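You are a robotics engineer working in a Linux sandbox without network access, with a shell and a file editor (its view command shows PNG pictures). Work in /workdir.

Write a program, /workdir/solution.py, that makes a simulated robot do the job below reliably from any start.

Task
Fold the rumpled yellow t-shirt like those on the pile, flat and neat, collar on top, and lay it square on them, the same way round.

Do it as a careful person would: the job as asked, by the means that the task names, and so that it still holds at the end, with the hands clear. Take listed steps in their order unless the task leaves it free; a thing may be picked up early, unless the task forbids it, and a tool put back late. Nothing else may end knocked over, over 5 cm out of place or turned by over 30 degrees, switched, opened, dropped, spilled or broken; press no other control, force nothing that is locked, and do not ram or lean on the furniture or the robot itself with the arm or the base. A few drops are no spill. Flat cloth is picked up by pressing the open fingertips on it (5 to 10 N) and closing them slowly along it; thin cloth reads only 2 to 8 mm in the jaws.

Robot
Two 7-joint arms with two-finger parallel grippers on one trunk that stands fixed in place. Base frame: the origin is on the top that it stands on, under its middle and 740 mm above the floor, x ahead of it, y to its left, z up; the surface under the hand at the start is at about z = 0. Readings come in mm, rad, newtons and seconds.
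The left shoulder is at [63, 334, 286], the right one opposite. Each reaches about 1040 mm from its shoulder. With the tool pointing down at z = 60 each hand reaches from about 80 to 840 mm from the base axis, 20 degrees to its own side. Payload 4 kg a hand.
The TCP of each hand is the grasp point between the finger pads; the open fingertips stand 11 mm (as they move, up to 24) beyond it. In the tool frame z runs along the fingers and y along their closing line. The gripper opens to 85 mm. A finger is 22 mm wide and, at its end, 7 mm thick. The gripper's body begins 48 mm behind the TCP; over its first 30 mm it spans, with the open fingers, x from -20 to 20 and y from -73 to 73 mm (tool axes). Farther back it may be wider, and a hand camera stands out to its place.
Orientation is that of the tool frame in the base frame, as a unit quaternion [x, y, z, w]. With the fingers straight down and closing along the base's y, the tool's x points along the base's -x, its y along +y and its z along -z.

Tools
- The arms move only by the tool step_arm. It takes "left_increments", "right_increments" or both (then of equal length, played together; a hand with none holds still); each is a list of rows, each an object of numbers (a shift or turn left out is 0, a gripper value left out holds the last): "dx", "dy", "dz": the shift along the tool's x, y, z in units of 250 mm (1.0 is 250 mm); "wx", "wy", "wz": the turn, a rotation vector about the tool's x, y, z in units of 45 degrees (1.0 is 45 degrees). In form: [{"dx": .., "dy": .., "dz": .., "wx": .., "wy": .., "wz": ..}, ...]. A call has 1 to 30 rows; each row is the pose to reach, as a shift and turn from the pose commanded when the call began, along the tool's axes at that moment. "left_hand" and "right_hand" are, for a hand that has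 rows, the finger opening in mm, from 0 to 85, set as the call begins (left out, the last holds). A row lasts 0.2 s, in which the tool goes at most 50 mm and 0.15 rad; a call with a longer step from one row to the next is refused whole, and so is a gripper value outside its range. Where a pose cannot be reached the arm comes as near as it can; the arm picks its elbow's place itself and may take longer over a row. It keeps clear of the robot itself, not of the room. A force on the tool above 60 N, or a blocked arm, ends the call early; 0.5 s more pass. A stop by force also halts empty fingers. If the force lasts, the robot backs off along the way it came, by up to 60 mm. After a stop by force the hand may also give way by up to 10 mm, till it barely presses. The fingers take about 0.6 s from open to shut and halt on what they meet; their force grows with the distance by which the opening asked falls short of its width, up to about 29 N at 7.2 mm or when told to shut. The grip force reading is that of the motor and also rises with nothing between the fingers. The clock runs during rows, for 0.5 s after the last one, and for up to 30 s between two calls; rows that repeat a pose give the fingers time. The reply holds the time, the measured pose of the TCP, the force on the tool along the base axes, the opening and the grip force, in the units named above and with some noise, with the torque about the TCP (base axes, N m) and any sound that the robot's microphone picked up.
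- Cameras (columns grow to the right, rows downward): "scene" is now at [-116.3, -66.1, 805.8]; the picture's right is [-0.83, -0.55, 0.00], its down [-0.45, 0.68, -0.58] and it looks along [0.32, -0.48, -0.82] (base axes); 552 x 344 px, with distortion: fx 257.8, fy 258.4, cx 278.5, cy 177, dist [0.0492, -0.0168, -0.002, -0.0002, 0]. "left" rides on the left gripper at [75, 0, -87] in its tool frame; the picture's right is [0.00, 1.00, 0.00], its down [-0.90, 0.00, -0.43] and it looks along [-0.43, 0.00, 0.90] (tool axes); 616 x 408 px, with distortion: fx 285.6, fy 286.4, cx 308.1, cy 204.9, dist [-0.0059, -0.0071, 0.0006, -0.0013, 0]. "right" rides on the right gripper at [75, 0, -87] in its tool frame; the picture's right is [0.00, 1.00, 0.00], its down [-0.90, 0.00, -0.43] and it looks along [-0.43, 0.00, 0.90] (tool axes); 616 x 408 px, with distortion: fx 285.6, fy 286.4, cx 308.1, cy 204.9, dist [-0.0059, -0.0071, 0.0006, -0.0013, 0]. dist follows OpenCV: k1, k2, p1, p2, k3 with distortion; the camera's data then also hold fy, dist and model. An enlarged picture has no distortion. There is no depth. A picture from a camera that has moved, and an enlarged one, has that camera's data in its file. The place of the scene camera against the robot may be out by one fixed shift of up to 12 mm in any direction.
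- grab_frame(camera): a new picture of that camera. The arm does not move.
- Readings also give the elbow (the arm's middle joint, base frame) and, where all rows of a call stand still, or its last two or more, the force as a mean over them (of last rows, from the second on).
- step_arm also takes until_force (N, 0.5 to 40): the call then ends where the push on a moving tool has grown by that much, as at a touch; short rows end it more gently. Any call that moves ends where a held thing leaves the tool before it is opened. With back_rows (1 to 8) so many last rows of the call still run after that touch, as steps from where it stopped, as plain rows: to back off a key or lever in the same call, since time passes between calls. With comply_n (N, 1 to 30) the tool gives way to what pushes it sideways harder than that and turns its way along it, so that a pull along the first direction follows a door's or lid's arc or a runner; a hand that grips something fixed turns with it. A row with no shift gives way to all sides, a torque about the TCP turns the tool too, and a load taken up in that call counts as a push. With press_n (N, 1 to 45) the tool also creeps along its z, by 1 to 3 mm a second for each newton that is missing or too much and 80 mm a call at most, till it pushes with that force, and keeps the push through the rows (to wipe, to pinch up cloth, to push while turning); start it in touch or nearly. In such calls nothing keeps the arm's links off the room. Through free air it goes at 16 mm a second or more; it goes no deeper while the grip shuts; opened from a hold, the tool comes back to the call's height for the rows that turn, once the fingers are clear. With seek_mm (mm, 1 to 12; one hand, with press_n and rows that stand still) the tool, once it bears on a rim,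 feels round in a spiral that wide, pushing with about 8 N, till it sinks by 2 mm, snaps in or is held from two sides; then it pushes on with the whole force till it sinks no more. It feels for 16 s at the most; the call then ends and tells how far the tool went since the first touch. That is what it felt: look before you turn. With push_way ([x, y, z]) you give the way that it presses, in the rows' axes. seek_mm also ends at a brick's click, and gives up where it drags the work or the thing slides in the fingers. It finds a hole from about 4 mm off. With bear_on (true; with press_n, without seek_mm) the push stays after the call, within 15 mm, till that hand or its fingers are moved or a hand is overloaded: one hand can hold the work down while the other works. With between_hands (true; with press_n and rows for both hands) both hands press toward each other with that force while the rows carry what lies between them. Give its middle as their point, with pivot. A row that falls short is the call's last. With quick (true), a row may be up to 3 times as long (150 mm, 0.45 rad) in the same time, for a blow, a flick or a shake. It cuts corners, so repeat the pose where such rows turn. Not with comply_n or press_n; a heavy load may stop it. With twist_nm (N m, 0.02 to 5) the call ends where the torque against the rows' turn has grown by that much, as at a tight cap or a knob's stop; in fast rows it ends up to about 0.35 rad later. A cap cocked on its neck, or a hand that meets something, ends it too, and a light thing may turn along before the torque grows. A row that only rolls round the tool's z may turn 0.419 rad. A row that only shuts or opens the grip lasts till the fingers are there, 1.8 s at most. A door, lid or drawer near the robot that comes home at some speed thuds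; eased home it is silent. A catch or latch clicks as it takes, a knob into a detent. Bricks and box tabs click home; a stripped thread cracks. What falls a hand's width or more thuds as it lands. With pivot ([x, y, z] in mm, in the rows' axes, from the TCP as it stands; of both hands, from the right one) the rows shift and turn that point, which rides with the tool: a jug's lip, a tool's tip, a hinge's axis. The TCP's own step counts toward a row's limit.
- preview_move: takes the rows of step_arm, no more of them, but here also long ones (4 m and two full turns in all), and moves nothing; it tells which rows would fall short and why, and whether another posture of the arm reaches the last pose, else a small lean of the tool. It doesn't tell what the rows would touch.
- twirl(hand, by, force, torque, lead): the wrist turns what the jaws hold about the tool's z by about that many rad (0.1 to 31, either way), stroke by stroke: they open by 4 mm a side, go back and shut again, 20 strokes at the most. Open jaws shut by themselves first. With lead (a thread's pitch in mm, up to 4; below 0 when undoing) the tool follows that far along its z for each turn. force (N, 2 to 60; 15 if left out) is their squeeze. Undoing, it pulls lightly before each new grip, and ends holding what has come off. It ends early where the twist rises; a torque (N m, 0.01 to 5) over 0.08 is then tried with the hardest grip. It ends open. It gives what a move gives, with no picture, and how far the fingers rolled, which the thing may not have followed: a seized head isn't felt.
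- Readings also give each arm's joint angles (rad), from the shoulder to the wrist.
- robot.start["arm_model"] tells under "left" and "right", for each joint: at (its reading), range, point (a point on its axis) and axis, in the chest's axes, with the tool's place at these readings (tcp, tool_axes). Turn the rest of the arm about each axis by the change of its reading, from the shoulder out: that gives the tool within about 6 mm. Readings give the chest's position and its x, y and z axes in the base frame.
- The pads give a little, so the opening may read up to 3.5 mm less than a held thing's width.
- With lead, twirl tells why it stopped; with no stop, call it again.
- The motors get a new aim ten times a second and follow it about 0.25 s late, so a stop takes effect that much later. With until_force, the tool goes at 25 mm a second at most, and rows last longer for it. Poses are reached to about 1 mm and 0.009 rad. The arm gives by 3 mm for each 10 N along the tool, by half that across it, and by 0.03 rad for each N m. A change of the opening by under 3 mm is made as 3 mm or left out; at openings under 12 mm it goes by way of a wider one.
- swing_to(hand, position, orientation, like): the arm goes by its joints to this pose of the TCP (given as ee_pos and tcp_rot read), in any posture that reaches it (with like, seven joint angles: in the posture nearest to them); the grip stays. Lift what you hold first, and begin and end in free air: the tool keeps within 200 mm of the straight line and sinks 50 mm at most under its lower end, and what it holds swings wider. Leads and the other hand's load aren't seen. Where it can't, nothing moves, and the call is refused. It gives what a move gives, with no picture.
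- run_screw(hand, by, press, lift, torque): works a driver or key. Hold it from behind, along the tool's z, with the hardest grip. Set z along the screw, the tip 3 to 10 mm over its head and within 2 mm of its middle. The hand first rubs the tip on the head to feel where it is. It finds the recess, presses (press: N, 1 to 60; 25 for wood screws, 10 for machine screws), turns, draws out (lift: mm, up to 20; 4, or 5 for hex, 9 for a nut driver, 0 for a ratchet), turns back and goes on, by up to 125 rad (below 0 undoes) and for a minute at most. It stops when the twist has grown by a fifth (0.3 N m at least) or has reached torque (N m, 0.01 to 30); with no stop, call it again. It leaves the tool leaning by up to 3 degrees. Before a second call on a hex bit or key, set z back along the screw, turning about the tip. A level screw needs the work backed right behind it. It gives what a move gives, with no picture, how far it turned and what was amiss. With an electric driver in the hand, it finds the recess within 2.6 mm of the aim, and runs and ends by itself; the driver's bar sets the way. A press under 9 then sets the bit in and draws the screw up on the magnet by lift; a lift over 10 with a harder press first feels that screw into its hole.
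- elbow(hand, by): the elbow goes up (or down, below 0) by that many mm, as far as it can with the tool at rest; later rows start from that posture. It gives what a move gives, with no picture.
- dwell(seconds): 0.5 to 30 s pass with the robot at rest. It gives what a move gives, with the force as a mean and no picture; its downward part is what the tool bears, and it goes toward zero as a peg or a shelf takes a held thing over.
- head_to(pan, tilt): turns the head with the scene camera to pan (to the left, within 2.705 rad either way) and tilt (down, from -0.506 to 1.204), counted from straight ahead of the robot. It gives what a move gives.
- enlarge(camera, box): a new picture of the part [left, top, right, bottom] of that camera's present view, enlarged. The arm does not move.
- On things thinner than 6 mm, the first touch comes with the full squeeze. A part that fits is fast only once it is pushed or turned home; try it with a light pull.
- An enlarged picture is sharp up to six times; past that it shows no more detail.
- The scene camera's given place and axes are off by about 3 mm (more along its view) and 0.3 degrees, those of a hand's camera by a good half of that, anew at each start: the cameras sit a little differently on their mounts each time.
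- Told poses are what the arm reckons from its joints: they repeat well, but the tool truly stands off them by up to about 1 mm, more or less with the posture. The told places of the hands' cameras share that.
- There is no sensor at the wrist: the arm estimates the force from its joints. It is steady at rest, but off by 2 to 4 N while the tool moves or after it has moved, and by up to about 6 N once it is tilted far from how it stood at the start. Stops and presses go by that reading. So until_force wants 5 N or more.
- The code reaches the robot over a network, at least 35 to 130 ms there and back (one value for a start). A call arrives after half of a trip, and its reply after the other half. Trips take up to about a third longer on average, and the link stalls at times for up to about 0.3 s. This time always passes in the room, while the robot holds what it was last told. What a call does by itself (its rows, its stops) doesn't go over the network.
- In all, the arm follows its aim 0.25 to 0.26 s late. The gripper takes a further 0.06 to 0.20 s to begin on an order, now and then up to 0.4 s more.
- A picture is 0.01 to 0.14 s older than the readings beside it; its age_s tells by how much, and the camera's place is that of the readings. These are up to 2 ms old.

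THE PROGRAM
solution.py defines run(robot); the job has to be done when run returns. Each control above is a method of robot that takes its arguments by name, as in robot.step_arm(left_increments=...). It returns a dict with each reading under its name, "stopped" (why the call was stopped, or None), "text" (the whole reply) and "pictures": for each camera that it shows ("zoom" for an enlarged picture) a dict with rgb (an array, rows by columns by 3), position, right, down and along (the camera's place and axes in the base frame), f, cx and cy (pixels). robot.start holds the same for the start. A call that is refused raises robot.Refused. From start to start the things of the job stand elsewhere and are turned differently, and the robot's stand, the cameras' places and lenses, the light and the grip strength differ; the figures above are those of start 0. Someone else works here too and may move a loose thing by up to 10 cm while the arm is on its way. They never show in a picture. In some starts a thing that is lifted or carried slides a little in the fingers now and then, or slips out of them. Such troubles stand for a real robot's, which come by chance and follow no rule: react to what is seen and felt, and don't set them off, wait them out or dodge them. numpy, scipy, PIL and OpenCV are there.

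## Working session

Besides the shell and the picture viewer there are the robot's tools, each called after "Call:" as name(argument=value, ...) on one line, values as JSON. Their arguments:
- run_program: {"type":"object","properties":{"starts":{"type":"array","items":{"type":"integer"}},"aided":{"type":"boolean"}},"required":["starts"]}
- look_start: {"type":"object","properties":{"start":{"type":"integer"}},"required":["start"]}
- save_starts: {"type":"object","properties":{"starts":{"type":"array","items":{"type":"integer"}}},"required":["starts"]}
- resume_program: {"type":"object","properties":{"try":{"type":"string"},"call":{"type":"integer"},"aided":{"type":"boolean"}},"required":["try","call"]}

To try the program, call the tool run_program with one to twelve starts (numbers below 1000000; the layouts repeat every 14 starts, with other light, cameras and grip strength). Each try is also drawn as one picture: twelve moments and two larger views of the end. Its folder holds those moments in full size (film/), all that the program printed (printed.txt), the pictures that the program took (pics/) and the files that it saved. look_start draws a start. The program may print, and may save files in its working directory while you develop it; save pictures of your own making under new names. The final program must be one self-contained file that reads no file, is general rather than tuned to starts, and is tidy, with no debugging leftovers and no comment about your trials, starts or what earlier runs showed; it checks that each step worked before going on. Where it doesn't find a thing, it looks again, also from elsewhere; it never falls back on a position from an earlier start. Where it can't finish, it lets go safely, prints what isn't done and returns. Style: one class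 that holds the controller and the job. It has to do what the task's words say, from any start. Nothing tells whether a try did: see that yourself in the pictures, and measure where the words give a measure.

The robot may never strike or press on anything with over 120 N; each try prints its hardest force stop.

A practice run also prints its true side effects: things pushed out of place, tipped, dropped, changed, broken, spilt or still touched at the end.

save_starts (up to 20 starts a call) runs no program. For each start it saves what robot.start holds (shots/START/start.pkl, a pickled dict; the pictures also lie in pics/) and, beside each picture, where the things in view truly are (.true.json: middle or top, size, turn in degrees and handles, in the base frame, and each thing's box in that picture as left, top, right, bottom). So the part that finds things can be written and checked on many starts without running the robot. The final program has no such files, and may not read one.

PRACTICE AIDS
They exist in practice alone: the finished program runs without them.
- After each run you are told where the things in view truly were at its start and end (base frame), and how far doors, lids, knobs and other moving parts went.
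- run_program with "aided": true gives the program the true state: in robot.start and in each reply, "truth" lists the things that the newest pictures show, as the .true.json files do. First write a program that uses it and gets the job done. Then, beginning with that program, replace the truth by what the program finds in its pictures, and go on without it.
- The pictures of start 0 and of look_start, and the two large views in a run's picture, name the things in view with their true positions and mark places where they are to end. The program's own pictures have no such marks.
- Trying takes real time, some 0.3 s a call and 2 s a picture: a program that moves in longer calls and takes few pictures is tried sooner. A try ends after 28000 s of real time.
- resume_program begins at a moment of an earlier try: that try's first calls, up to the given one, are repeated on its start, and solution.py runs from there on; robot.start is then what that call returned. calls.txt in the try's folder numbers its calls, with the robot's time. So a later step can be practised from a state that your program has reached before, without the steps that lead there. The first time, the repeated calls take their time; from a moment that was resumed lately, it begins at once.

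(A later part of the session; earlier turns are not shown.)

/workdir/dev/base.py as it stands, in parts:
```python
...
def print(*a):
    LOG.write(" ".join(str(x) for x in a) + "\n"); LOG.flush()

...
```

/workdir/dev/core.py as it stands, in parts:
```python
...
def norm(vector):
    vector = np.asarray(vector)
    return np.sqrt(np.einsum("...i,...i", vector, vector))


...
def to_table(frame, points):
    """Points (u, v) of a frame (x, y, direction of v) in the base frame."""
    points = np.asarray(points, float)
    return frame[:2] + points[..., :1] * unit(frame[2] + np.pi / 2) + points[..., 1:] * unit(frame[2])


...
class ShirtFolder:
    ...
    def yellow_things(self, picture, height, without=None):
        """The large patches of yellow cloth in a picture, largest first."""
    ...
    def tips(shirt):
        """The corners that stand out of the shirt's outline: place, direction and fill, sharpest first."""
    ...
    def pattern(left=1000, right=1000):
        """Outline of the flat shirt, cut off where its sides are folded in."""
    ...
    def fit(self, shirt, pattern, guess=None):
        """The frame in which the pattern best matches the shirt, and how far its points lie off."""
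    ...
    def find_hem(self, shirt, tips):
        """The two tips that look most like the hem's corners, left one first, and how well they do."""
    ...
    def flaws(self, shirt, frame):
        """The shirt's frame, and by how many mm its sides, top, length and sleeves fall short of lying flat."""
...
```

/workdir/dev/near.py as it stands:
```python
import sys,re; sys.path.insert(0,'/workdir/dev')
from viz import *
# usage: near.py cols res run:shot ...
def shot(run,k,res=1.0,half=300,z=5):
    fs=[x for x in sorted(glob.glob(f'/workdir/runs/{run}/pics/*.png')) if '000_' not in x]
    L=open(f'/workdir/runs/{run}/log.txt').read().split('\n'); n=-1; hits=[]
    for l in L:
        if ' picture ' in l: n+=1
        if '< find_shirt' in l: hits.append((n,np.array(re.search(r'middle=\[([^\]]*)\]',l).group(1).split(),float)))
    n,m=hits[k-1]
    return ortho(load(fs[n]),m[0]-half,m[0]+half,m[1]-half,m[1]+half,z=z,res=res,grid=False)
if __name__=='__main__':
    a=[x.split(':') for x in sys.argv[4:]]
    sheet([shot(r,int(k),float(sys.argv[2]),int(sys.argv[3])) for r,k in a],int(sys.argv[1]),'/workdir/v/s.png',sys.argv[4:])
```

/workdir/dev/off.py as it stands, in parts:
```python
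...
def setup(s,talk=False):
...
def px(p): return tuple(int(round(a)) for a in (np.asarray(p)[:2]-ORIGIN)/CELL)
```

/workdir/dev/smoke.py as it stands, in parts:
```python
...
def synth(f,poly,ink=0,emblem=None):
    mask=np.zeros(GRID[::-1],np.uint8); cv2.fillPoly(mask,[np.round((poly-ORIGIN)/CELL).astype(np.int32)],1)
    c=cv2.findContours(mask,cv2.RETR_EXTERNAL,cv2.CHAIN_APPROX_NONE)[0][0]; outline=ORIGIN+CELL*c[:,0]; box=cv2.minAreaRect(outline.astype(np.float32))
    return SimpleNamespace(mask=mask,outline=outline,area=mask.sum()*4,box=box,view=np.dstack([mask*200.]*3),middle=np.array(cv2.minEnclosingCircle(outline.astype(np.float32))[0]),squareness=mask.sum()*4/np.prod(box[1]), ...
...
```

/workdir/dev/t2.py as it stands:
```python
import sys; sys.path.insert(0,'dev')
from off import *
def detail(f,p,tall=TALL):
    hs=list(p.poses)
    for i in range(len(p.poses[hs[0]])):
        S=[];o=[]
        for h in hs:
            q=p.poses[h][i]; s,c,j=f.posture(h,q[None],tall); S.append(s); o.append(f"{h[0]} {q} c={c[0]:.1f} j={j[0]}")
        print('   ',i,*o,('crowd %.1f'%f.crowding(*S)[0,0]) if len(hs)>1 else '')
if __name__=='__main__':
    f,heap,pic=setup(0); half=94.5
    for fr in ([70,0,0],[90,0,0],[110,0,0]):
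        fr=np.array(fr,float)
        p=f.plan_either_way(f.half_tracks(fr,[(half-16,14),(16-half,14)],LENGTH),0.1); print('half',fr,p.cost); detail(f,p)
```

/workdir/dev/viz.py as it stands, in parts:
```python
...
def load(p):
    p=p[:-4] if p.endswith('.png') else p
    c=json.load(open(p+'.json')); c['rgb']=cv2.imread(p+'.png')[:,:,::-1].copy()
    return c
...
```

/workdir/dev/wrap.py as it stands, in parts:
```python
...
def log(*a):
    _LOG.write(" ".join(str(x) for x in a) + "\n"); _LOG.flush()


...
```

View /workdir/v/s.png

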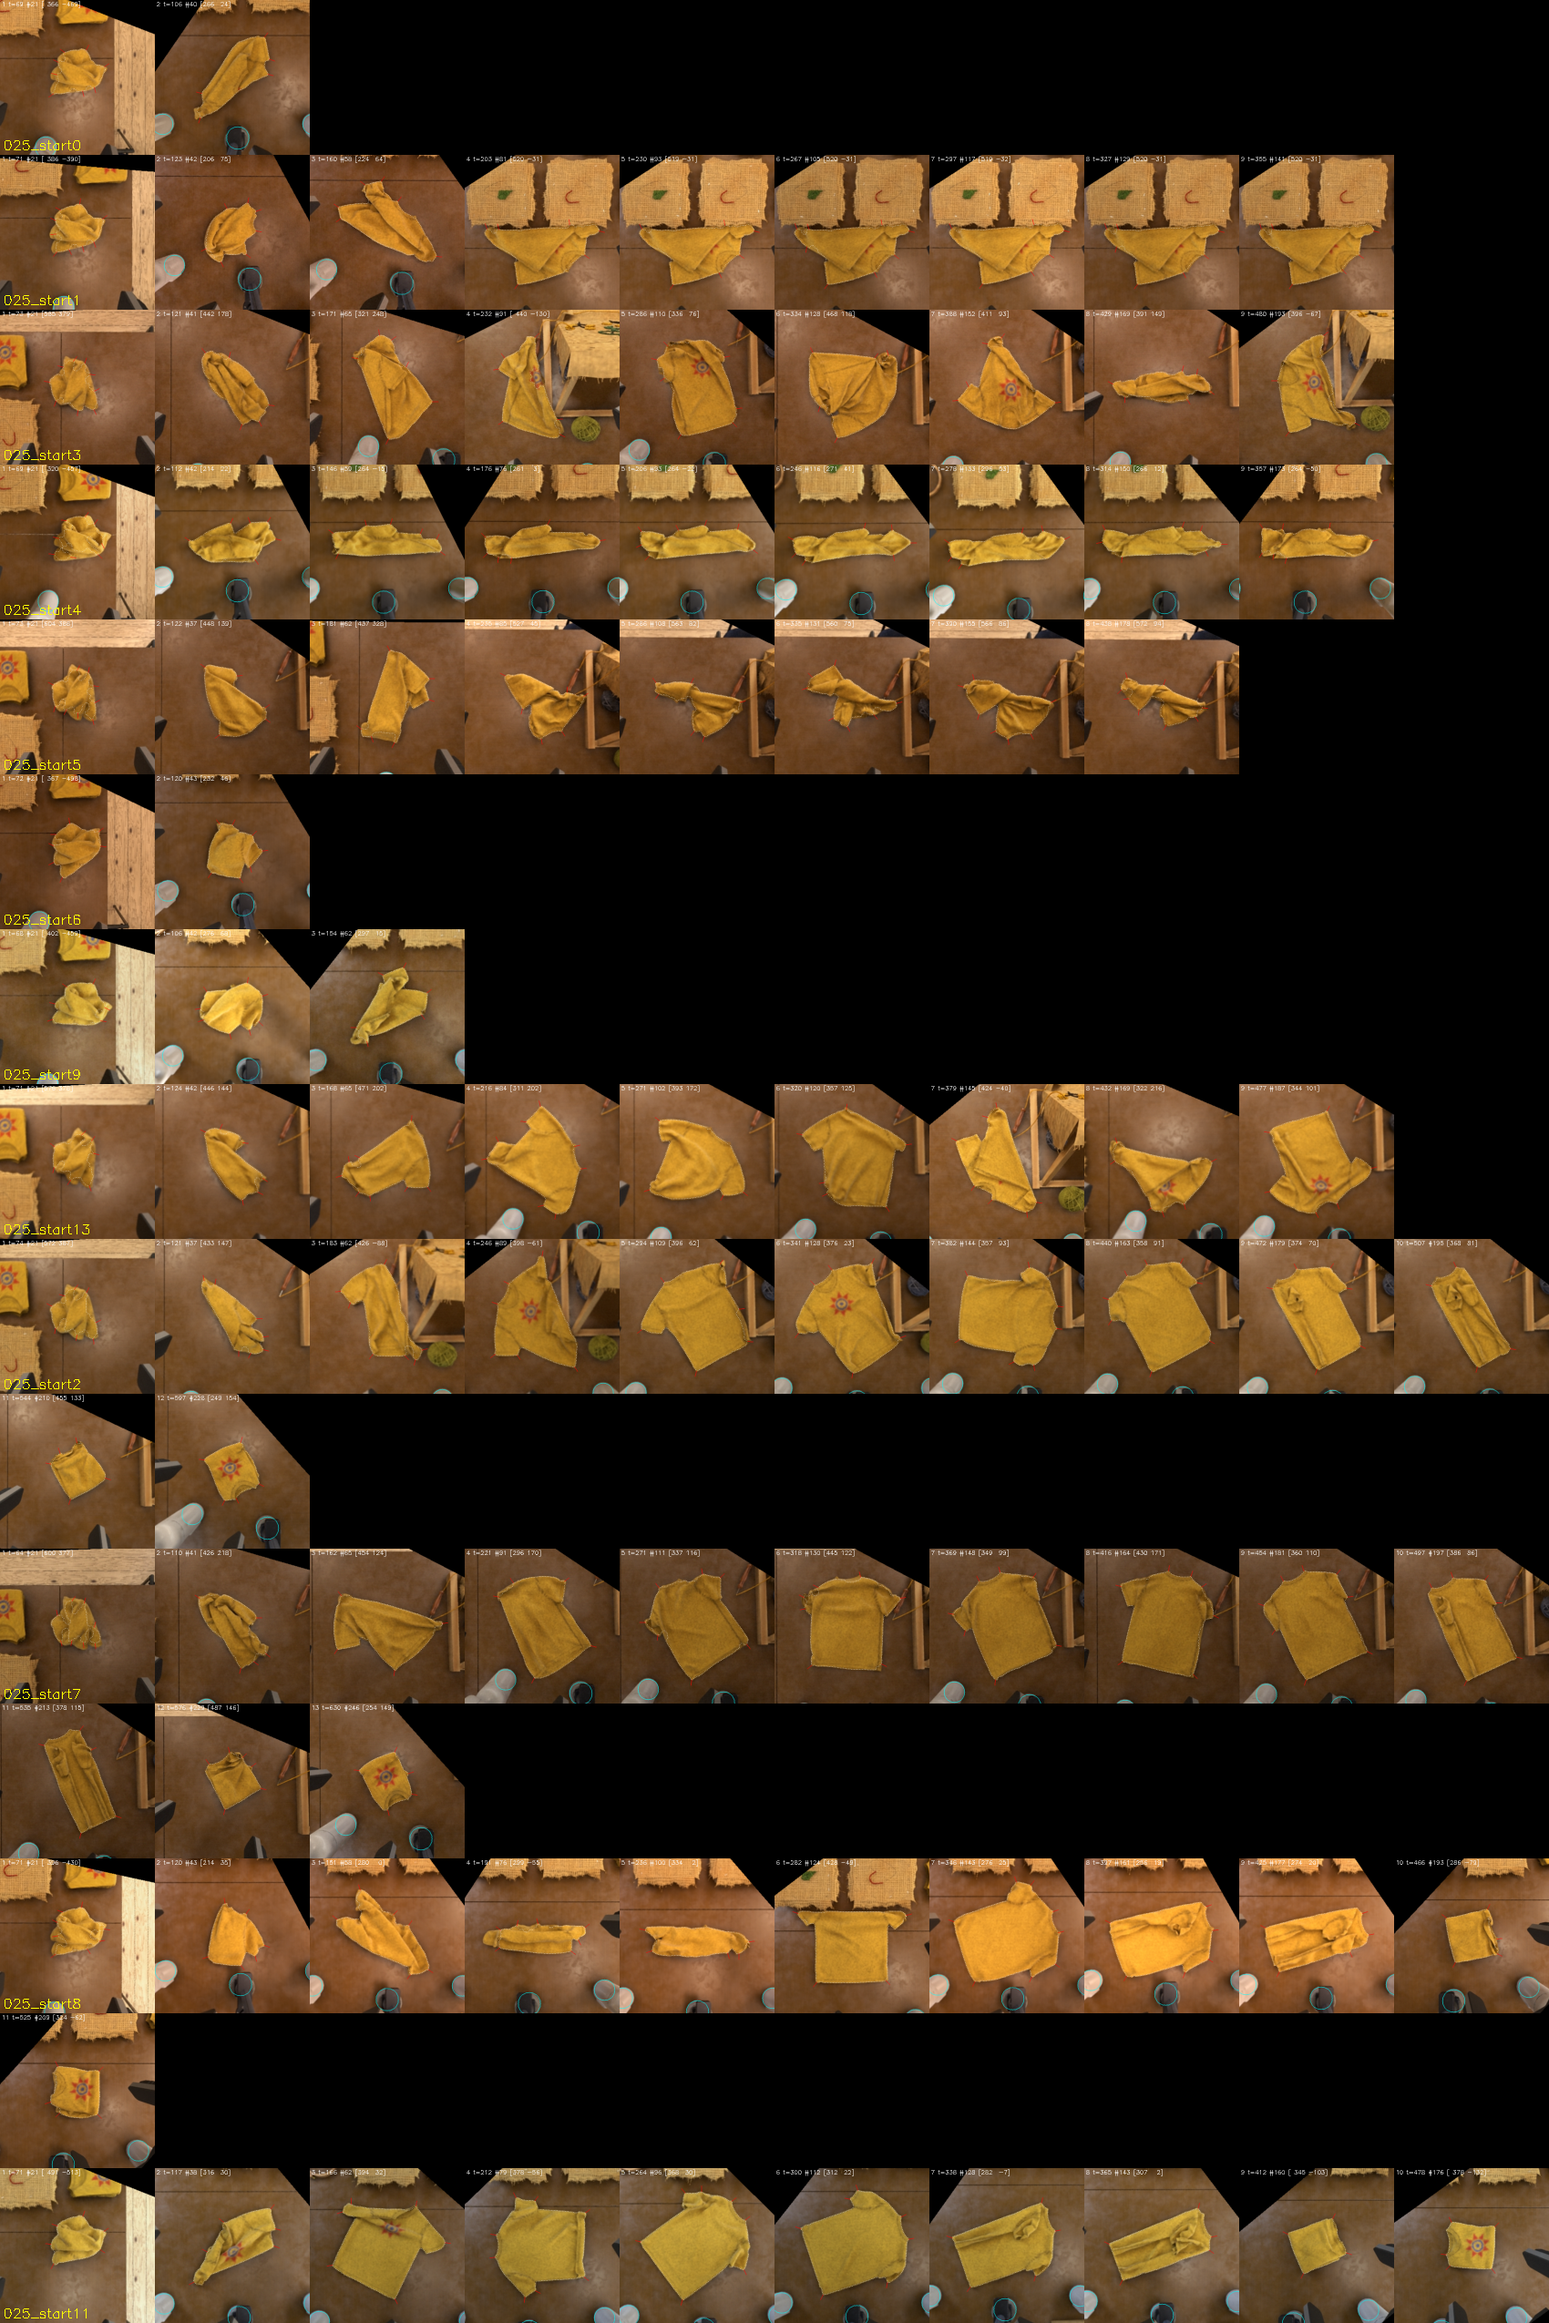

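```bash
cd /workdir; for s in 0 5 6 9; do echo "== $s"; grep -B9 -m1 "an arm was held up" runs/025_start$s/log.txt | cut -c1-330; done; echo; cat dev/t8.py; grep -h NOTE runs/025_*/log.txt | sed -E 's/[-0-9.]+/N/g' | cut -c1-200 | sort | uniq -c | sort -rn | head -20
```

```text
== 0
  #28 [89.0] step 4 {} |r [110, 141, 35] F=[1.6, -0.9, 3.7] w=4.0 g=28.9 j=[1.2, 0.8, -0.5, 1.7, 0.5, 0.7, 0.4] 
  #29 [90.4] step 2 {'right_hand': 40.0} |r [111, 140, 33] F=[1.8, -0.6, 1.6] w=40.0 g=0.1 j=[1.2, 0.8, -0.5, 1.7, 0.5, 0.7, 0.4] 
  #30 [92.3] step 3 {} |r [111, 140, 113] F=[2.3, -1.5, 2.4] w=40.0 g=0.1 j=[1.1, 0.7, -0.5, 1.7, 0.4, 0.9, 0.4] 
  #31 [93.9] step 7 {'quick': True} |r [112, 136, 466] F=[0.4, -1.9, 1.5] w=40.0 g=0.0 j=[1.2, 0.3, -0.4, 1.0, 0.1, 1.7, 0.7] 
    NOTE ['right hand out of reach, approached as far as the arm can: row 4 (row 4: the arm would meet the other arm; short by 25.0 mm and 0.035 rad)']
  #32 [94.6] step 3 {'quick': True} |r [112, 136, 466] F=[-0.1, -1.3, 1.8] w=40.0 g=0.1 j=[1.2, 0.3, -0.4, 1.0, 0.1, 1.8, 0.7] 
    NOTE ['right hand out of reach, approached as far as the arm can: row 1 (row 1: the arm would meet the other arm; short by 84.0 mm and 0.035 rad)']
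  #33 [95.4] step 3 {'quick': True} |r [112, 136, 466] F=[0.0, -1.5, 2.0] w=40.0 g=0.1 j=[1.2, 0.3, -0.4, 1.0, 0.1, 1.8, 0.7] 
    NOTE ['right hand out of reach, approached as far as the arm can: row 1 (row 1: the arm would meet the other arm; short by 97.0 mm and 0.035 rad)']
  TROUBLE in draw_out an arm was held up
== 5
  #188 [472.5] step 30 {} |l [478, 395, 34] F=[-0.8, 0.5, 2.3] w=2.8 g=39.4 j=[-0.1, 0.7, 0.0, 1.9, -0.0, 0.5, -0.1] |r [102, 246, 34] F=[2.5, 0.7, -2.3] w=3.2 g=34.9 j=[1.1, 0.8, -0.3, 1.8, 0.1, 0.1, -0.9] 
  #189 [474.0] step 2 {'left_hand': 40.0, 'right_hand': 40.0} |l [478, 395, 33] F=[0.2, 1.1, 0.8] w=40.0 g=0.1 j=[-0.1, 0.7, 0.0, 1.9, -0.0, 0.5, -0.1] |r [101, 246, 34] F=[-1.1, 0.5, 1.1] w=40.0 g=0.0 j=[1.1, 0.8, -0.4, 1.8, 0.1, 0.1, -0.9] 
  #190 [476.0] step 3 {} |l [478, 395, 113] F=[-0.1, 1.3, -1.3] w=40.0 g=0.0 j=[-0.1, 0.5, 0.0, 1.9, -0.0, 0.8, -0.1] |r [102, 247, 112] F=[-1.2, 0.4, -2.4] w=40.0 g=0.1 j=[1.1, 0.7, -0.4, 1.8, 0.1, 0.3, -0.9] 
  #191 [479.5] step 8 {'quick': True} |l [477, 394, 244] F=[0.5, 0.6, -1.8] w=40.0 g=0.1 j=[0.6, 0.5, 1.2, 1.7, -0.6, 1.3, 0.5] |r [101, 246, 243] F=[-0.3, -0.5, -1.5] w=40.0 g=0.1 j=[1.0, 0.5, -0.5, 1.6, 0.0, 0.6, -0.9] 
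    NOTE ['left hand out of reach, approached as far as the arm can: row 2 (row 2: the arm would meet the other arm; short by 62.0 mm and 0.105 rad)', 'right hand out of reach, approached as far as the arm can: row 2 (row 2: the arm would meet the other arm; short by 62.0 mm and 0.0 rad)']
  #192 [480.3] step 7 {'quick': True} |l [478, 394, 244] F=[0.7, 0.6, -1.6] w=40.0 g=0.0 j=[0.6, 0.5, 1.2, 1.7, -0.6, 1.3, 0.5] |r [103, 246, 252] F=[-2.6, 1.2, -0.8] w=40.0 g=0.0 j=[1.0, 0.5, -0.5, 1.6, 0.0, 0.7, -0.9] 
    NOTE ['left hand out of reach, approached as far as the arm can: row 1 (row 1: the arm would meet the other arm; short by 27.0 mm and 0.052 rad)', 'right hand out of reach, approached as far as the arm can: row 1 (row 1: the arm would meet the other arm; short by 18.0 mm and 0.0 rad)']
  #193 [481.0] step 6 {'quick': True} |l [478, 394, 244] F=[0.6, 0.5, -1.8] w=40.0 g=0.1 j=[0.6, 0.5, 1.2, 1.7, -0.6, 1.3, 0.5] |r [103, 246, 252] F=[-1.4, 1.7, -1.1] w=40.0 g=0.0 j=[1.0, 0.5, -0.5, 1.6, 0.0, 0.7, -0.9] STOPPED stopped in row 1 (left hand): the arm was blocked (arm near the other arm); the commanded pose is now 
    NOTE ['left hand out of reach, approached as far as the arm can: row 1 (row 1: the arm would meet the other arm; short by 96.0 mm and 0.157 rad)', 'right hand out of reach, approached as far as the arm can: row 1 (row 1: the arm would meet the other arm; short by 87.0 mm and 0.105 rad)', 'stopped in row 1 (left hand): the ar
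  TROUBLE in finish_lay an arm was held up
== 6
  #50 [138.4] step 1 {} |r [139, 138, 28] F=[0.8, 0.9, 2.4] w=2.9 g=30.7 j=[1.4, 0.8, -0.1, 1.7, 0.1, 0.6, -1.0] 
  #51 [139.8] step 2 {'right_hand': 40.0} |r [139, 137, 27] F=[-0.5, 1.7, 0.5] w=40.0 g=0.1 j=[1.4, 0.8, -0.1, 1.7, 0.1, 0.6, -1.0] 
  #52 [141.0] step 3 {} |r [140, 137, 107] F=[-0.3, 1.2, -0.7] w=40.0 g=0.0 j=[1.3, 0.6, -0.1, 1.7, 0.1, 0.8, -0.9] 
  #53 [141.9] step 7 {'quick': True} |r [140, 139, 178] F=[-2.3, 1.2, -3.2] w=40.0 g=0.1 j=[1.3, 0.5, -0.1, 1.6, 0.0, 1.0, -0.9] 
    NOTE ['right hand out of reach, approached as far as the arm can: row 1 (row 1: the arm would meet the other arm; short by 25.0 mm and 0.0 rad)']
  #54 [142.6] step 6 {'quick': True} |r [140, 138, 177] F=[-2.2, 1.5, -4.1] w=40.0 g=0.1 j=[1.3, 0.5, -0.1, 1.6, 0.0, 1.0, -0.9] 
    NOTE ['right hand out of reach, approached as far as the arm can: row 1 (row 1: the arm would meet the other arm; short by 101.0 mm and 0.0 rad)']
  #55 [143.4] step 6 {'quick': True} |r [140, 138, 177] F=[-2.3, 1.5, -4.2] w=40.0 g=0.0 j=[1.3, 0.5, -0.1, 1.6, 0.0, 1.0, -0.9] 
    NOTE ['right hand out of reach, approached as far as the arm can: row 1 (row 1: the arm would meet the other arm; short by 101.0 mm and 0.0 rad)']
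  TROUBLE in draw_out an arm was held up
== 9
  #49 [129.3] step 2 {} |r [139, 138, 30] F=[1.8, 0.0, 1.0] w=4.0 g=23.6 j=[1.3, 0.8, -0.1, 1.7, 0.1, 0.6, -2.6] 
  #50 [130.6] step 2 {'right_hand': 40.0} |r [139, 138, 30] F=[1.7, 0.2, 0.3] w=40.0 g=0.0 j=[1.3, 0.8, -0.1, 1.7, 0.1, 0.6, -2.6] 
  #51 [132.6] step 3 {} |r [139, 140, 109] F=[0.8, 0.1, -1.1] w=40.0 g=0.1 j=[1.3, 0.6, -0.1, 1.7, 0.1, 0.8, -2.5] 
  #52 [133.4] step 7 {'quick': True} |r [140, 140, 182] F=[0.6, 1.5, -0.1] w=40.0 g=0.1 j=[1.3, 0.5, -0.1, 1.6, 0.0, 1.0, -2.5] 
    NOTE ['right hand out of reach, approached as far as the arm can: row 1 (row 1: the arm would meet the other arm; short by 22.0 mm and 0.0 rad)']
  #53 [134.2] step 6 {'quick': True} |r [140, 140, 182] F=[0.5, 1.4, -0.1] w=40.0 g=0.0 j=[1.3, 0.5, -0.1, 1.6, 0.0, 1.0, -2.5] 
    NOTE ['right hand out of reach, approached as far as the arm can: row 1 (row 1: the arm would meet the other arm; short by 100.0 mm and 0.0 rad)']
  #54 [134.9] step 6 {'quick': True} |r [140, 140, 182] F=[0.5, 1.4, -0.2] w=40.0 g=0.0 j=[1.3, 0.5, -0.1, 1.6, 0.0, 1.0, -2.5] 
    NOTE ['right hand out of reach, approached as far as the arm can: row 1 (row 1: the arm would meet the other arm; short by 100.0 mm and 0.0 rad)']
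  TROUBLE in draw_out an arm was held up

import sys; sys.path.insert(0,'dev')
from smoke import *
from t2 import detail
f,heap,pic=setup(0); f.robot=Kin(f.robot.start); f.reply=f.robot.dwell()
f.work_middle=np.array([300,6.])
f.pose={'left':np.array([301,224,488,2.9,0,0.]),'right':np.array([302,-215,488,4.9,0,0.])}
starts={h:f.here(h) for h in HANDS}
angles=np.pi/2+np.linspace(-1.2,1.2,9); ways={a+s*np.pi/2:a for a in angles for s in (1,-1)}
span,length=438,330
for floor,end,heading in f.lay_places(span+110,length,ways,16):
    p=f.plan_lay(f.pair_tracks(starts,[(*q,ways[heading],span) for q in f.slope(end,heading,length)]))
    print(round(floor,1),end,round(heading,2),round(p.cost))
     31     NOTE ["stopped in row N (left hand): the force on the tool changed by as much as was asked; the commanded pose now lies on the row's line, as far along as the tool got"]
     18     NOTE ["stopped in row N (right hand): the force on the tool changed by as much as was asked; the commanded pose now lies on the row's line, as far along as the tool got"]
     11     NOTE ['right hand out of reach, approached as far as the arm can: row N (row N: the arm would meet the other arm; short by N mm and N rad)']
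      5     NOTE ['left hand out of reach, approached as far as the arm can: row N (row N: the arm would meet the other arm; short by N mm and N rad)', 'right hand out of reach, approached as far as the arm c
      3     NOTE ['right hand out of reach, approached as far as the arm can: row N (row N: joint N at its end (N is at the shoulder); short by N mm and N rad)']
      2     NOTE ['right hand out of reach, approached as far as the arm can: row N (row N: the arm would meet the other arm; short by N mm and N rad)', 'the right forearm leant on something, up to N N']
      1     NOTE ['the right forearm leant on something, up to N N']
```

```bash
cd /workdir; export OMP_NUM_THREADS=1; cat > dev/t12.py <<'E'
import sys,re; sys.path.insert(0,'dev')
from off import *
f,heap,pic=setup(0)
S=[]
for run in sorted(glob.glob('runs/02[1-5]_*'))+sorted(glob.glob('runs/03[3-9]_*')):
    if not os.path.exists(run+'/log.txt'): continue
    fs=[x for x in sorted(glob.glob(f'{run}/pics/*.png')) if '/000_' not in x]
    n=-1; truth=None; k=0; folding=False
    for l in open(run+'/log.txt'):
        if ' picture ' in l: n+=1; truth=None
        if 'TRUTH [[' in l: truth=eval(re.search(r'\[\[.*\]\]',l).group(0)), eval(re.search(r'\]\] (\[.*\])',l).group(1)), l.split()[-2]
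        if '> fold_sides' in l: folding=True
        if '< find_shirt' in l:
            k+=1
            if folding or truth is None or n>=len(fs): continue
            m=np.array(re.search(r'middle=\[([^\]]*)\]',l).group(1).split(),float)
            th=[t for t in f.yellow_things(load(fs[n]),5) if norm(t.middle-m)<60]
            if th and th[0].area>70000:
                t=th[0]; S.append((run[5:],k,t.outline,t.ink,t.emblem,truth,cv2.getRectSubPix(t.view.astype(np.uint8),(340,340),px(t.middle)),t.middle))
pickle.dump(S,open('/tmp/samples.pkl','wb')); print(len(S))
E
time python3 dev/t12.py; cat > dev/t13.py <<'E'
import sys,re; sys.path.insert(0,'dev')
from smoke import *
f,heap,pic=setup(0)
S=pickle.load(open('/tmp/samples.pkl','rb')); rows=[]
for run,k,outline,ink,emblem,truth,view,mid in S:
    sh=synth(f,outline,ink,emblem); tips=f.tips(sh); like,hem=f.find_hem(sh,tips)
    C=np.array(truth[0])[:,:2]; neck=np.array(truth[1][:2])
    fr,off=f.fit(sh,f.pattern()); 
    T=synth(f,to_table(fr,f.pattern())).mask; iou=(T&sh.mask).sum()/(T|sh.mask).sum()
    err=norm(to_table(fr,(0,420))-neck)
    herr=-1 if hem is None else min(max(norm(hem[0].point-C[a]),norm(hem[1].point-C[1-a])) for a in (0,1))
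    fl=f.flaws(sh,fr)[1]
    rows.append((iou,f"{run}:{k} iou {iou:.2f} near {(abs(off)<12).mean():.2f} neck_err {err:.0f} | like {like:.2f} hem_err {herr:.0f} area {sh.area/1000:.0f} ink {ink:.0f} sides {fl.sides:.0f} top {fl.top:.0f} hem {fl.hem:.0f} slv {fl.sleeves:.0f}"))
for r in sorted(rows)[::-1]:
    if 0.6<r[0]<0.9 or 'like 0.[789]' in r[1]: print(r[1])
E
python3 dev/t13.py
```

```text
82
024_start9:4 iou 0.90 near 0.77 neck_err 6 | like 0.76 hem_err 33 area 133 ink 0 sides 43 top 9 hem 63 slv 26
025_start7:7 iou 0.89 near 0.67 neck_err 8 | like 0.99 hem_err 22 area 132 ink 0 sides 5 top 7 hem 19 slv 57
024_start1:4 iou 0.88 near 0.70 neck_err 6 | like 1.00 hem_err 23 area 129 ink 5064 sides 4 top 7 hem 40 slv 23
025_start2:6 iou 0.88 near 0.68 neck_err 1 | like 0.87 hem_err 18 area 129 ink 4996 sides 51 top 6 hem 82 slv 34
024_start7:4 iou 0.88 near 0.64 neck_err 14 | like 0.99 hem_err 15 area 129 ink 4748 sides 9 top 10 hem 24 slv 74
025_start2:5 iou 0.87 near 0.62 neck_err 10 | like 0.78 hem_err 19 area 129 ink 0 sides 41 top 10 hem 70 slv 38
024_start11:5 iou 0.86 near 0.65 neck_err 2 | like 0.95 hem_err 49 area 128 ink 0 sides 5 top 11 hem 47 slv 27
024_start11:4 iou 0.86 near 0.60 neck_err 11 | like 0.98 hem_err 42 area 127 ink 0 sides 4 top 10 hem 45 slv 34
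024_start11:6 iou 0.86 near 0.62 neck_err 4 | like 1.00 hem_err 54 area 127 ink 0 sides 5 top 9 hem 43 slv 41
025_start7:6 iou 0.86 near 0.60 neck_err 27 | like 0.99 hem_err 36 area 126 ink 0 sides 8 top 23 hem 43 slv 50
024_start0:4 iou 0.86 near 0.61 neck_err 9 | like 0.97 hem_err 21 area 126 ink 5232 sides 5 top 9 hem 35 slv 70
024_start2:7 iou 0.86 near 0.54 neck_err 15 | like 0.91 hem_err 49 area 125 ink 0 sides 18 top 6 hem 38 slv 46
024_start4:6 iou 0.85 near 0.60 neck_err 16 | like 0.97 hem_err 29 area 125 ink 0 sides 10 top 12 hem 53 slv 57
024_start11:8 iou 0.85 near 0.60 neck_err 6 | like 0.98 hem_err 54 area 125 ink 0 sides 7 top 8 hem 49 slv 43
024_start11:7 iou 0.85 near 0.60 neck_err 6 | like 0.97 hem_err 50 area 126 ink 0 sides 7 top 8 hem 49 slv 47
024_start4:7 iou 0.84 near 0.56 neck_err 18 | like 0.96 hem_err 23 area 124 ink 0 sides 15 top 8 hem 46 slv 48
024_start0:7 iou 0.84 near 0.61 neck_err 10 | like 0.95 hem_err 29 area 124 ink 0 sides 21 top 7 hem 51 slv 16
025_start13:6 iou 0.84 near 0.56 neck_err 19 | like 0.73 hem_err 372 area 124 ink 0 sides 58 top 18 hem 42 slv 91
024_start7:6 iou 0.83 near 0.65 neck_err 6 | like 0.94 hem_err 43 area 123 ink 0 sides 6 top 12 hem 61 slv 13
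025_start7:5 iou 0.83 near 0.54 neck_err 17 | like 0.94 hem_err 30 area 122 ink 0 sides 11 top 21 hem 35 slv 70
025_start11:4 iou 0.83 near 0.51 neck_err 6 | like 0.93 hem_err 36 area 121 ink 0 sides 16 top 12 hem 46 slv 28
024_start2:6 iou 0.83 near 0.49 neck_err 11 | like 0.91 hem_err 39 area 121 ink 0 sides 14 top 9 hem 47 slv 63
024_start4:8 iou 0.83 near 0.56 neck_err 16 | like 0.94 hem_err 347 area 122 ink 0 sides 17 top 6 hem 58 slv 47
025_start11:3 iou 0.83 near 0.68 neck_err 69 | like 1.00 hem_err 10 area 123 ink 3408 sides 7 top 58 hem 28 slv 9
025_start13:9 iou 0.83 near 0.48 neck_err 32 | like 0.90 hem_err 18 area 122 ink 4384 sides 49 top 13 hem 75 slv 40
024_start2:8 iou 0.82 near 0.59 neck_err 3 | like 0.88 hem_err 306 area 122 ink 4940 sides 15 top 21 hem 57 slv 42
024_start0:6 iou 0.82 near 0.59 neck_err 13 | like 0.87 hem_err 342 area 121 ink 0 sides 15 top 9 hem 68 slv 28
024_start9:8 iou 0.82 near 0.65 neck_err 15 | like 0.88 hem_err 17 area 122 ink 0 sides 44 top 14 hem 84 slv 116
024_start7:5 iou 0.81 near 0.52 neck_err 8 | like 1.00 hem_err 48 area 119 ink 0 sides 8 top 9 hem 65 slv 41
024_start3:4 iou 0.81 near 0.42 neck_err 7 | like 0.84 hem_err 34 area 120 ink 0 sides 47 top 11 hem 74 slv 58
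024_start2:4 iou 0.81 near 0.46 neck_err 58 | like 0.87 hem_err 29 area 118 ink 3800 sides 51 top 6 hem 82 slv 51
024_start4:5 iou 0.81 near 0.52 neck_err 84 | like 0.97 hem_err 6 area 118 ink 2492 sides 22 top 19 hem 61 slv 25
024_start2:5 iou 0.80 near 0.45 neck_err 9 | like 0.94 hem_err 32 area 118 ink 0 sides 14 top 10 hem 47 slv 80
024_start0:5 iou 0.80 near 0.52 neck_err 7 | like 0.99 hem_err 34 area 118 ink 0 sides 8 top 14 hem 65 slv 61
024_start4:4 iou 0.80 near 0.56 neck_err 87 | like 0.98 hem_err 2 area 118 ink 2460 sides 24 top 18 hem 68 slv 26
024_start7:8 iou 0.80 near 0.53 neck_err 8 | like 0.98 hem_err 44 area 117 ink 0 sides 11 top 7 hem 61 slv 67
024_start7:7 iou 0.79 near 0.45 neck_err 8 | like 0.97 hem_err 55 area 116 ink 0 sides 8 top 9 hem 58 slv 58
024_start11:3 iou 0.79 near 0.50 neck_err 17 | like 0.99 hem_err 7 area 117 ink 3120 sides 8 top 37 hem 56 slv 11
024_start3:6 iou 0.78 near 0.43 neck_err 31 | like 0.98 hem_err 52 area 115 ink 0 sides 4 top 15 hem 36 slv 87
024_start3:5 iou 0.78 near 0.46 neck_err 33 | like 0.98 hem_err 52 area 114 ink 0 sides 10 top 14 hem 30 slv 93
024_start3:7 iou 0.77 near 0.48 neck_err 31 | like 0.96 hem_err 57 area 113 ink 0 sides 7 top 20 hem 38 slv 87
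024_start3:8 iou 0.77 near 0.38 neck_err 19 | like 0.93 hem_err 51 area 113 ink 0 sides 5 top 17 hem 45 slv 83
025_start7:4 iou 0.75 near 0.53 neck_err 7 | like 0.92 hem_err 39 area 111 ink 0 sides 37 top 19 hem 76 slv 120
025_start3:6 iou 0.73 near 0.44 neck_err 12 | like 0.75 hem_err 296 area 106 ink 316 sides 94 top 9 hem 101 slv 45
025_start2:4 iou 0.73 near 0.54 neck_err 17 | like 0.69 hem_err 354 area 107 ink 4932 sides 137 top 10 hem 110 slv 5
025_start8:6 iou 0.72 near 0.62 neck_err 169 | like 0.98 hem_err 12 area 107 ink 0 sides 47 top 17 hem 108 slv 8
025_start13:5 iou 0.70 near 0.33 neck_err 307 | like 0.86 hem_err 264 area 104 ink 0 sides 97 top 22 hem 118 slv 44
024_start0:3 iou 0.70 near 0.59 neck_err 186 | like 1.00 hem_err 6 area 103 ink 0 sides 59 top 21 hem 112 slv 26
025_start3:5 iou 0.69 near 0.37 neck_err 124 | like 0.80 hem_err 362 area 103 ink 3724 sides 53 top 12 hem 79 slv 101
025_start13:4 iou 0.67 near 0.29 neck_err 319 | like 0.86 hem_err 183 area 100 ink 0 sides 115 top 34 hem 136 slv 44
024_start1:3 iou 0.63 near 0.60 neck_err 159 | like 0.99 hem_err 3 area 95 ink 0 sides 93 top 20 hem 141 slv 57
real	0m37.976s
user	0m38.043s
sys	0m0.741s
```

```bash
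cd /workdir; rm -f v/s.png; python3 dev/near.py 4 1.3 270 025_start2:8 025_start2:10 025_start7:9 025_start7:11 025_start8:7 025_start8:9 025_start11:6 025_start11:8; for s in 2 7 8 11; do sed -n '/> fold_sides/,/> fold_in_half/p' runs/025_start$s/log.txt | grep -E "> fold \(|press_n.*hand|poses|NOTE" | sed -E 's/j=\[[^]]*\]//g; s/F=\[[^]]*\]//g' | cut -c1-220; echo; done
```

```text
[440s 2398r] > fold ({cost=4.01}, 26, the side)
  #169 [454.3] step 2 {'press_n': 7, 'left_hand': 0.0, 'right_hand': 0.0} |l [367, 301, 27]  w=1.9 g=16.5  |r [139, 130, 27]  w=2.8 g=23.0  
   poses {'left': array([366.04, 301.56,  28.  ,   3.64,   0.  ,  -0.  ]), 'right': array([138.49, 128.92,  28.  ,   3.64,   0.  ,  -0.  ])}
[472s 2580r] > fold ({cost=6.08}, 26, the side)
  #185 [488.9] step 2 {'press_n': 7, 'left_hand': 0.0, 'right_hand': 0.0} |l [570, 19, 26]  w=2.8 g=16.6  |r [251, -99, 27]  w=4.0 g=16.2  
   poses {'left': array([569.19,  19.11,  28.  ,   3.64,   0.  ,   0.  ]), 'right': array([250.75, -99.7 ,  28.  ,   3.64,   0.  ,   0.  ])}

[454s 2592r] > fold ({cost=4.16}, 26, the side)
  #187 [475.9] step 2 {'press_n': 7, 'left_hand': 0.0, 'right_hand': 0.0} |l [431, 324, 26]  w=3.2 g=20.2  |r [147, 150, 27]  w=3.2 g=15.6  
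   poses {'left': array([429.83, 323.91,  28.  ,   0.45,   0.  ,  -0.  ]), 'right': array([146.31, 148.8 ,  28.  ,   3.59,   0.  ,  -0.  ])}
[497s 2755r] > fold ({cost=7.96}, 26, the side)
  #203 [516.0] step 2 {'press_n': 7, 'left_hand': 0.0, 'right_hand': 0.0} |l [574, 39, 26]  w=2.0 g=20.9  |r [257, -90, 28]  w=4.1 g=20.3  
   poses {'left': array([573.12,  39.11,  28.  ,   3.57,   0.  ,   0.  ]), 'right': array([257.33, -89.74,  28.  ,   3.57,  -0.19,  -0.09])}

[346s 2124r] > fold ({cost=19.79}, 26, the side)
  #150 [372.8] step 2 {'press_n': 7, 'left_hand': 0.0, 'right_hand': 0.0} |l [331, 235, 27]  w=2.3 g=11.3  |r [496, -23, 29]  w=2.8 g=25.1  
   poses {'left': array([331.04, 235.17,  28.  ,   5.03,  -0.02,   0.07]), 'right': array([494.07, -22.55,  28.  ,   5.03,   0.15,  -0.47])}
[397s 2255r] > fold ({cost=9.19}, 26, the side)
  #167 [412.3] step 2 {'press_n': 7, 'left_hand': 0.0, 'right_hand': 0.0} |l [98, 157, 28]  w=2.1 g=25.6  |r [157, -156, 29]  w=4.4 g=6.5  
   poses {'left': array([ 98.22, 157.07,  28.  ,   1.81,  -0.07,   0.27]), 'right': array([ 156.17, -156.66,   28.  ,    4.95,    0.07,   -0.27])}

[300s 1788r] > fold ({cost=6.62}, 26, the side)
  #118 [322.0] step 2 {'press_n': 7, 'left_hand': 0.0, 'right_hand': 0.0} |l [380, 222, 26]  w=3.5 g=23.0  |r [537, -5, 27]  w=4.5 g=6.6  
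   poses {'left': array([380.31, 222.86,  28.  ,   1.92,  -0.  ,   0.  ]), 'right': array([535.99,  -6.19,  28.  ,   5.07,  -0.  ,   0.  ])}
[338s 1938r] > fold ({cost=8.32}, 26, the side)
  #134 [350.8] step 2 {'press_n': 7, 'left_hand': 0.0, 'right_hand': 0.0} |l [121, 140, 28]  w=2.9 g=21.8  |r [170, -137, 29]  w=2.4 g=22.6  
   poses {'left': array([120.53, 139.87,  28.  ,   1.93,  -0.07,   0.2 ]), 'right': array([ 169.58, -137.05,   28.  ,    5.07,    0.07,   -0.2 ])}
```

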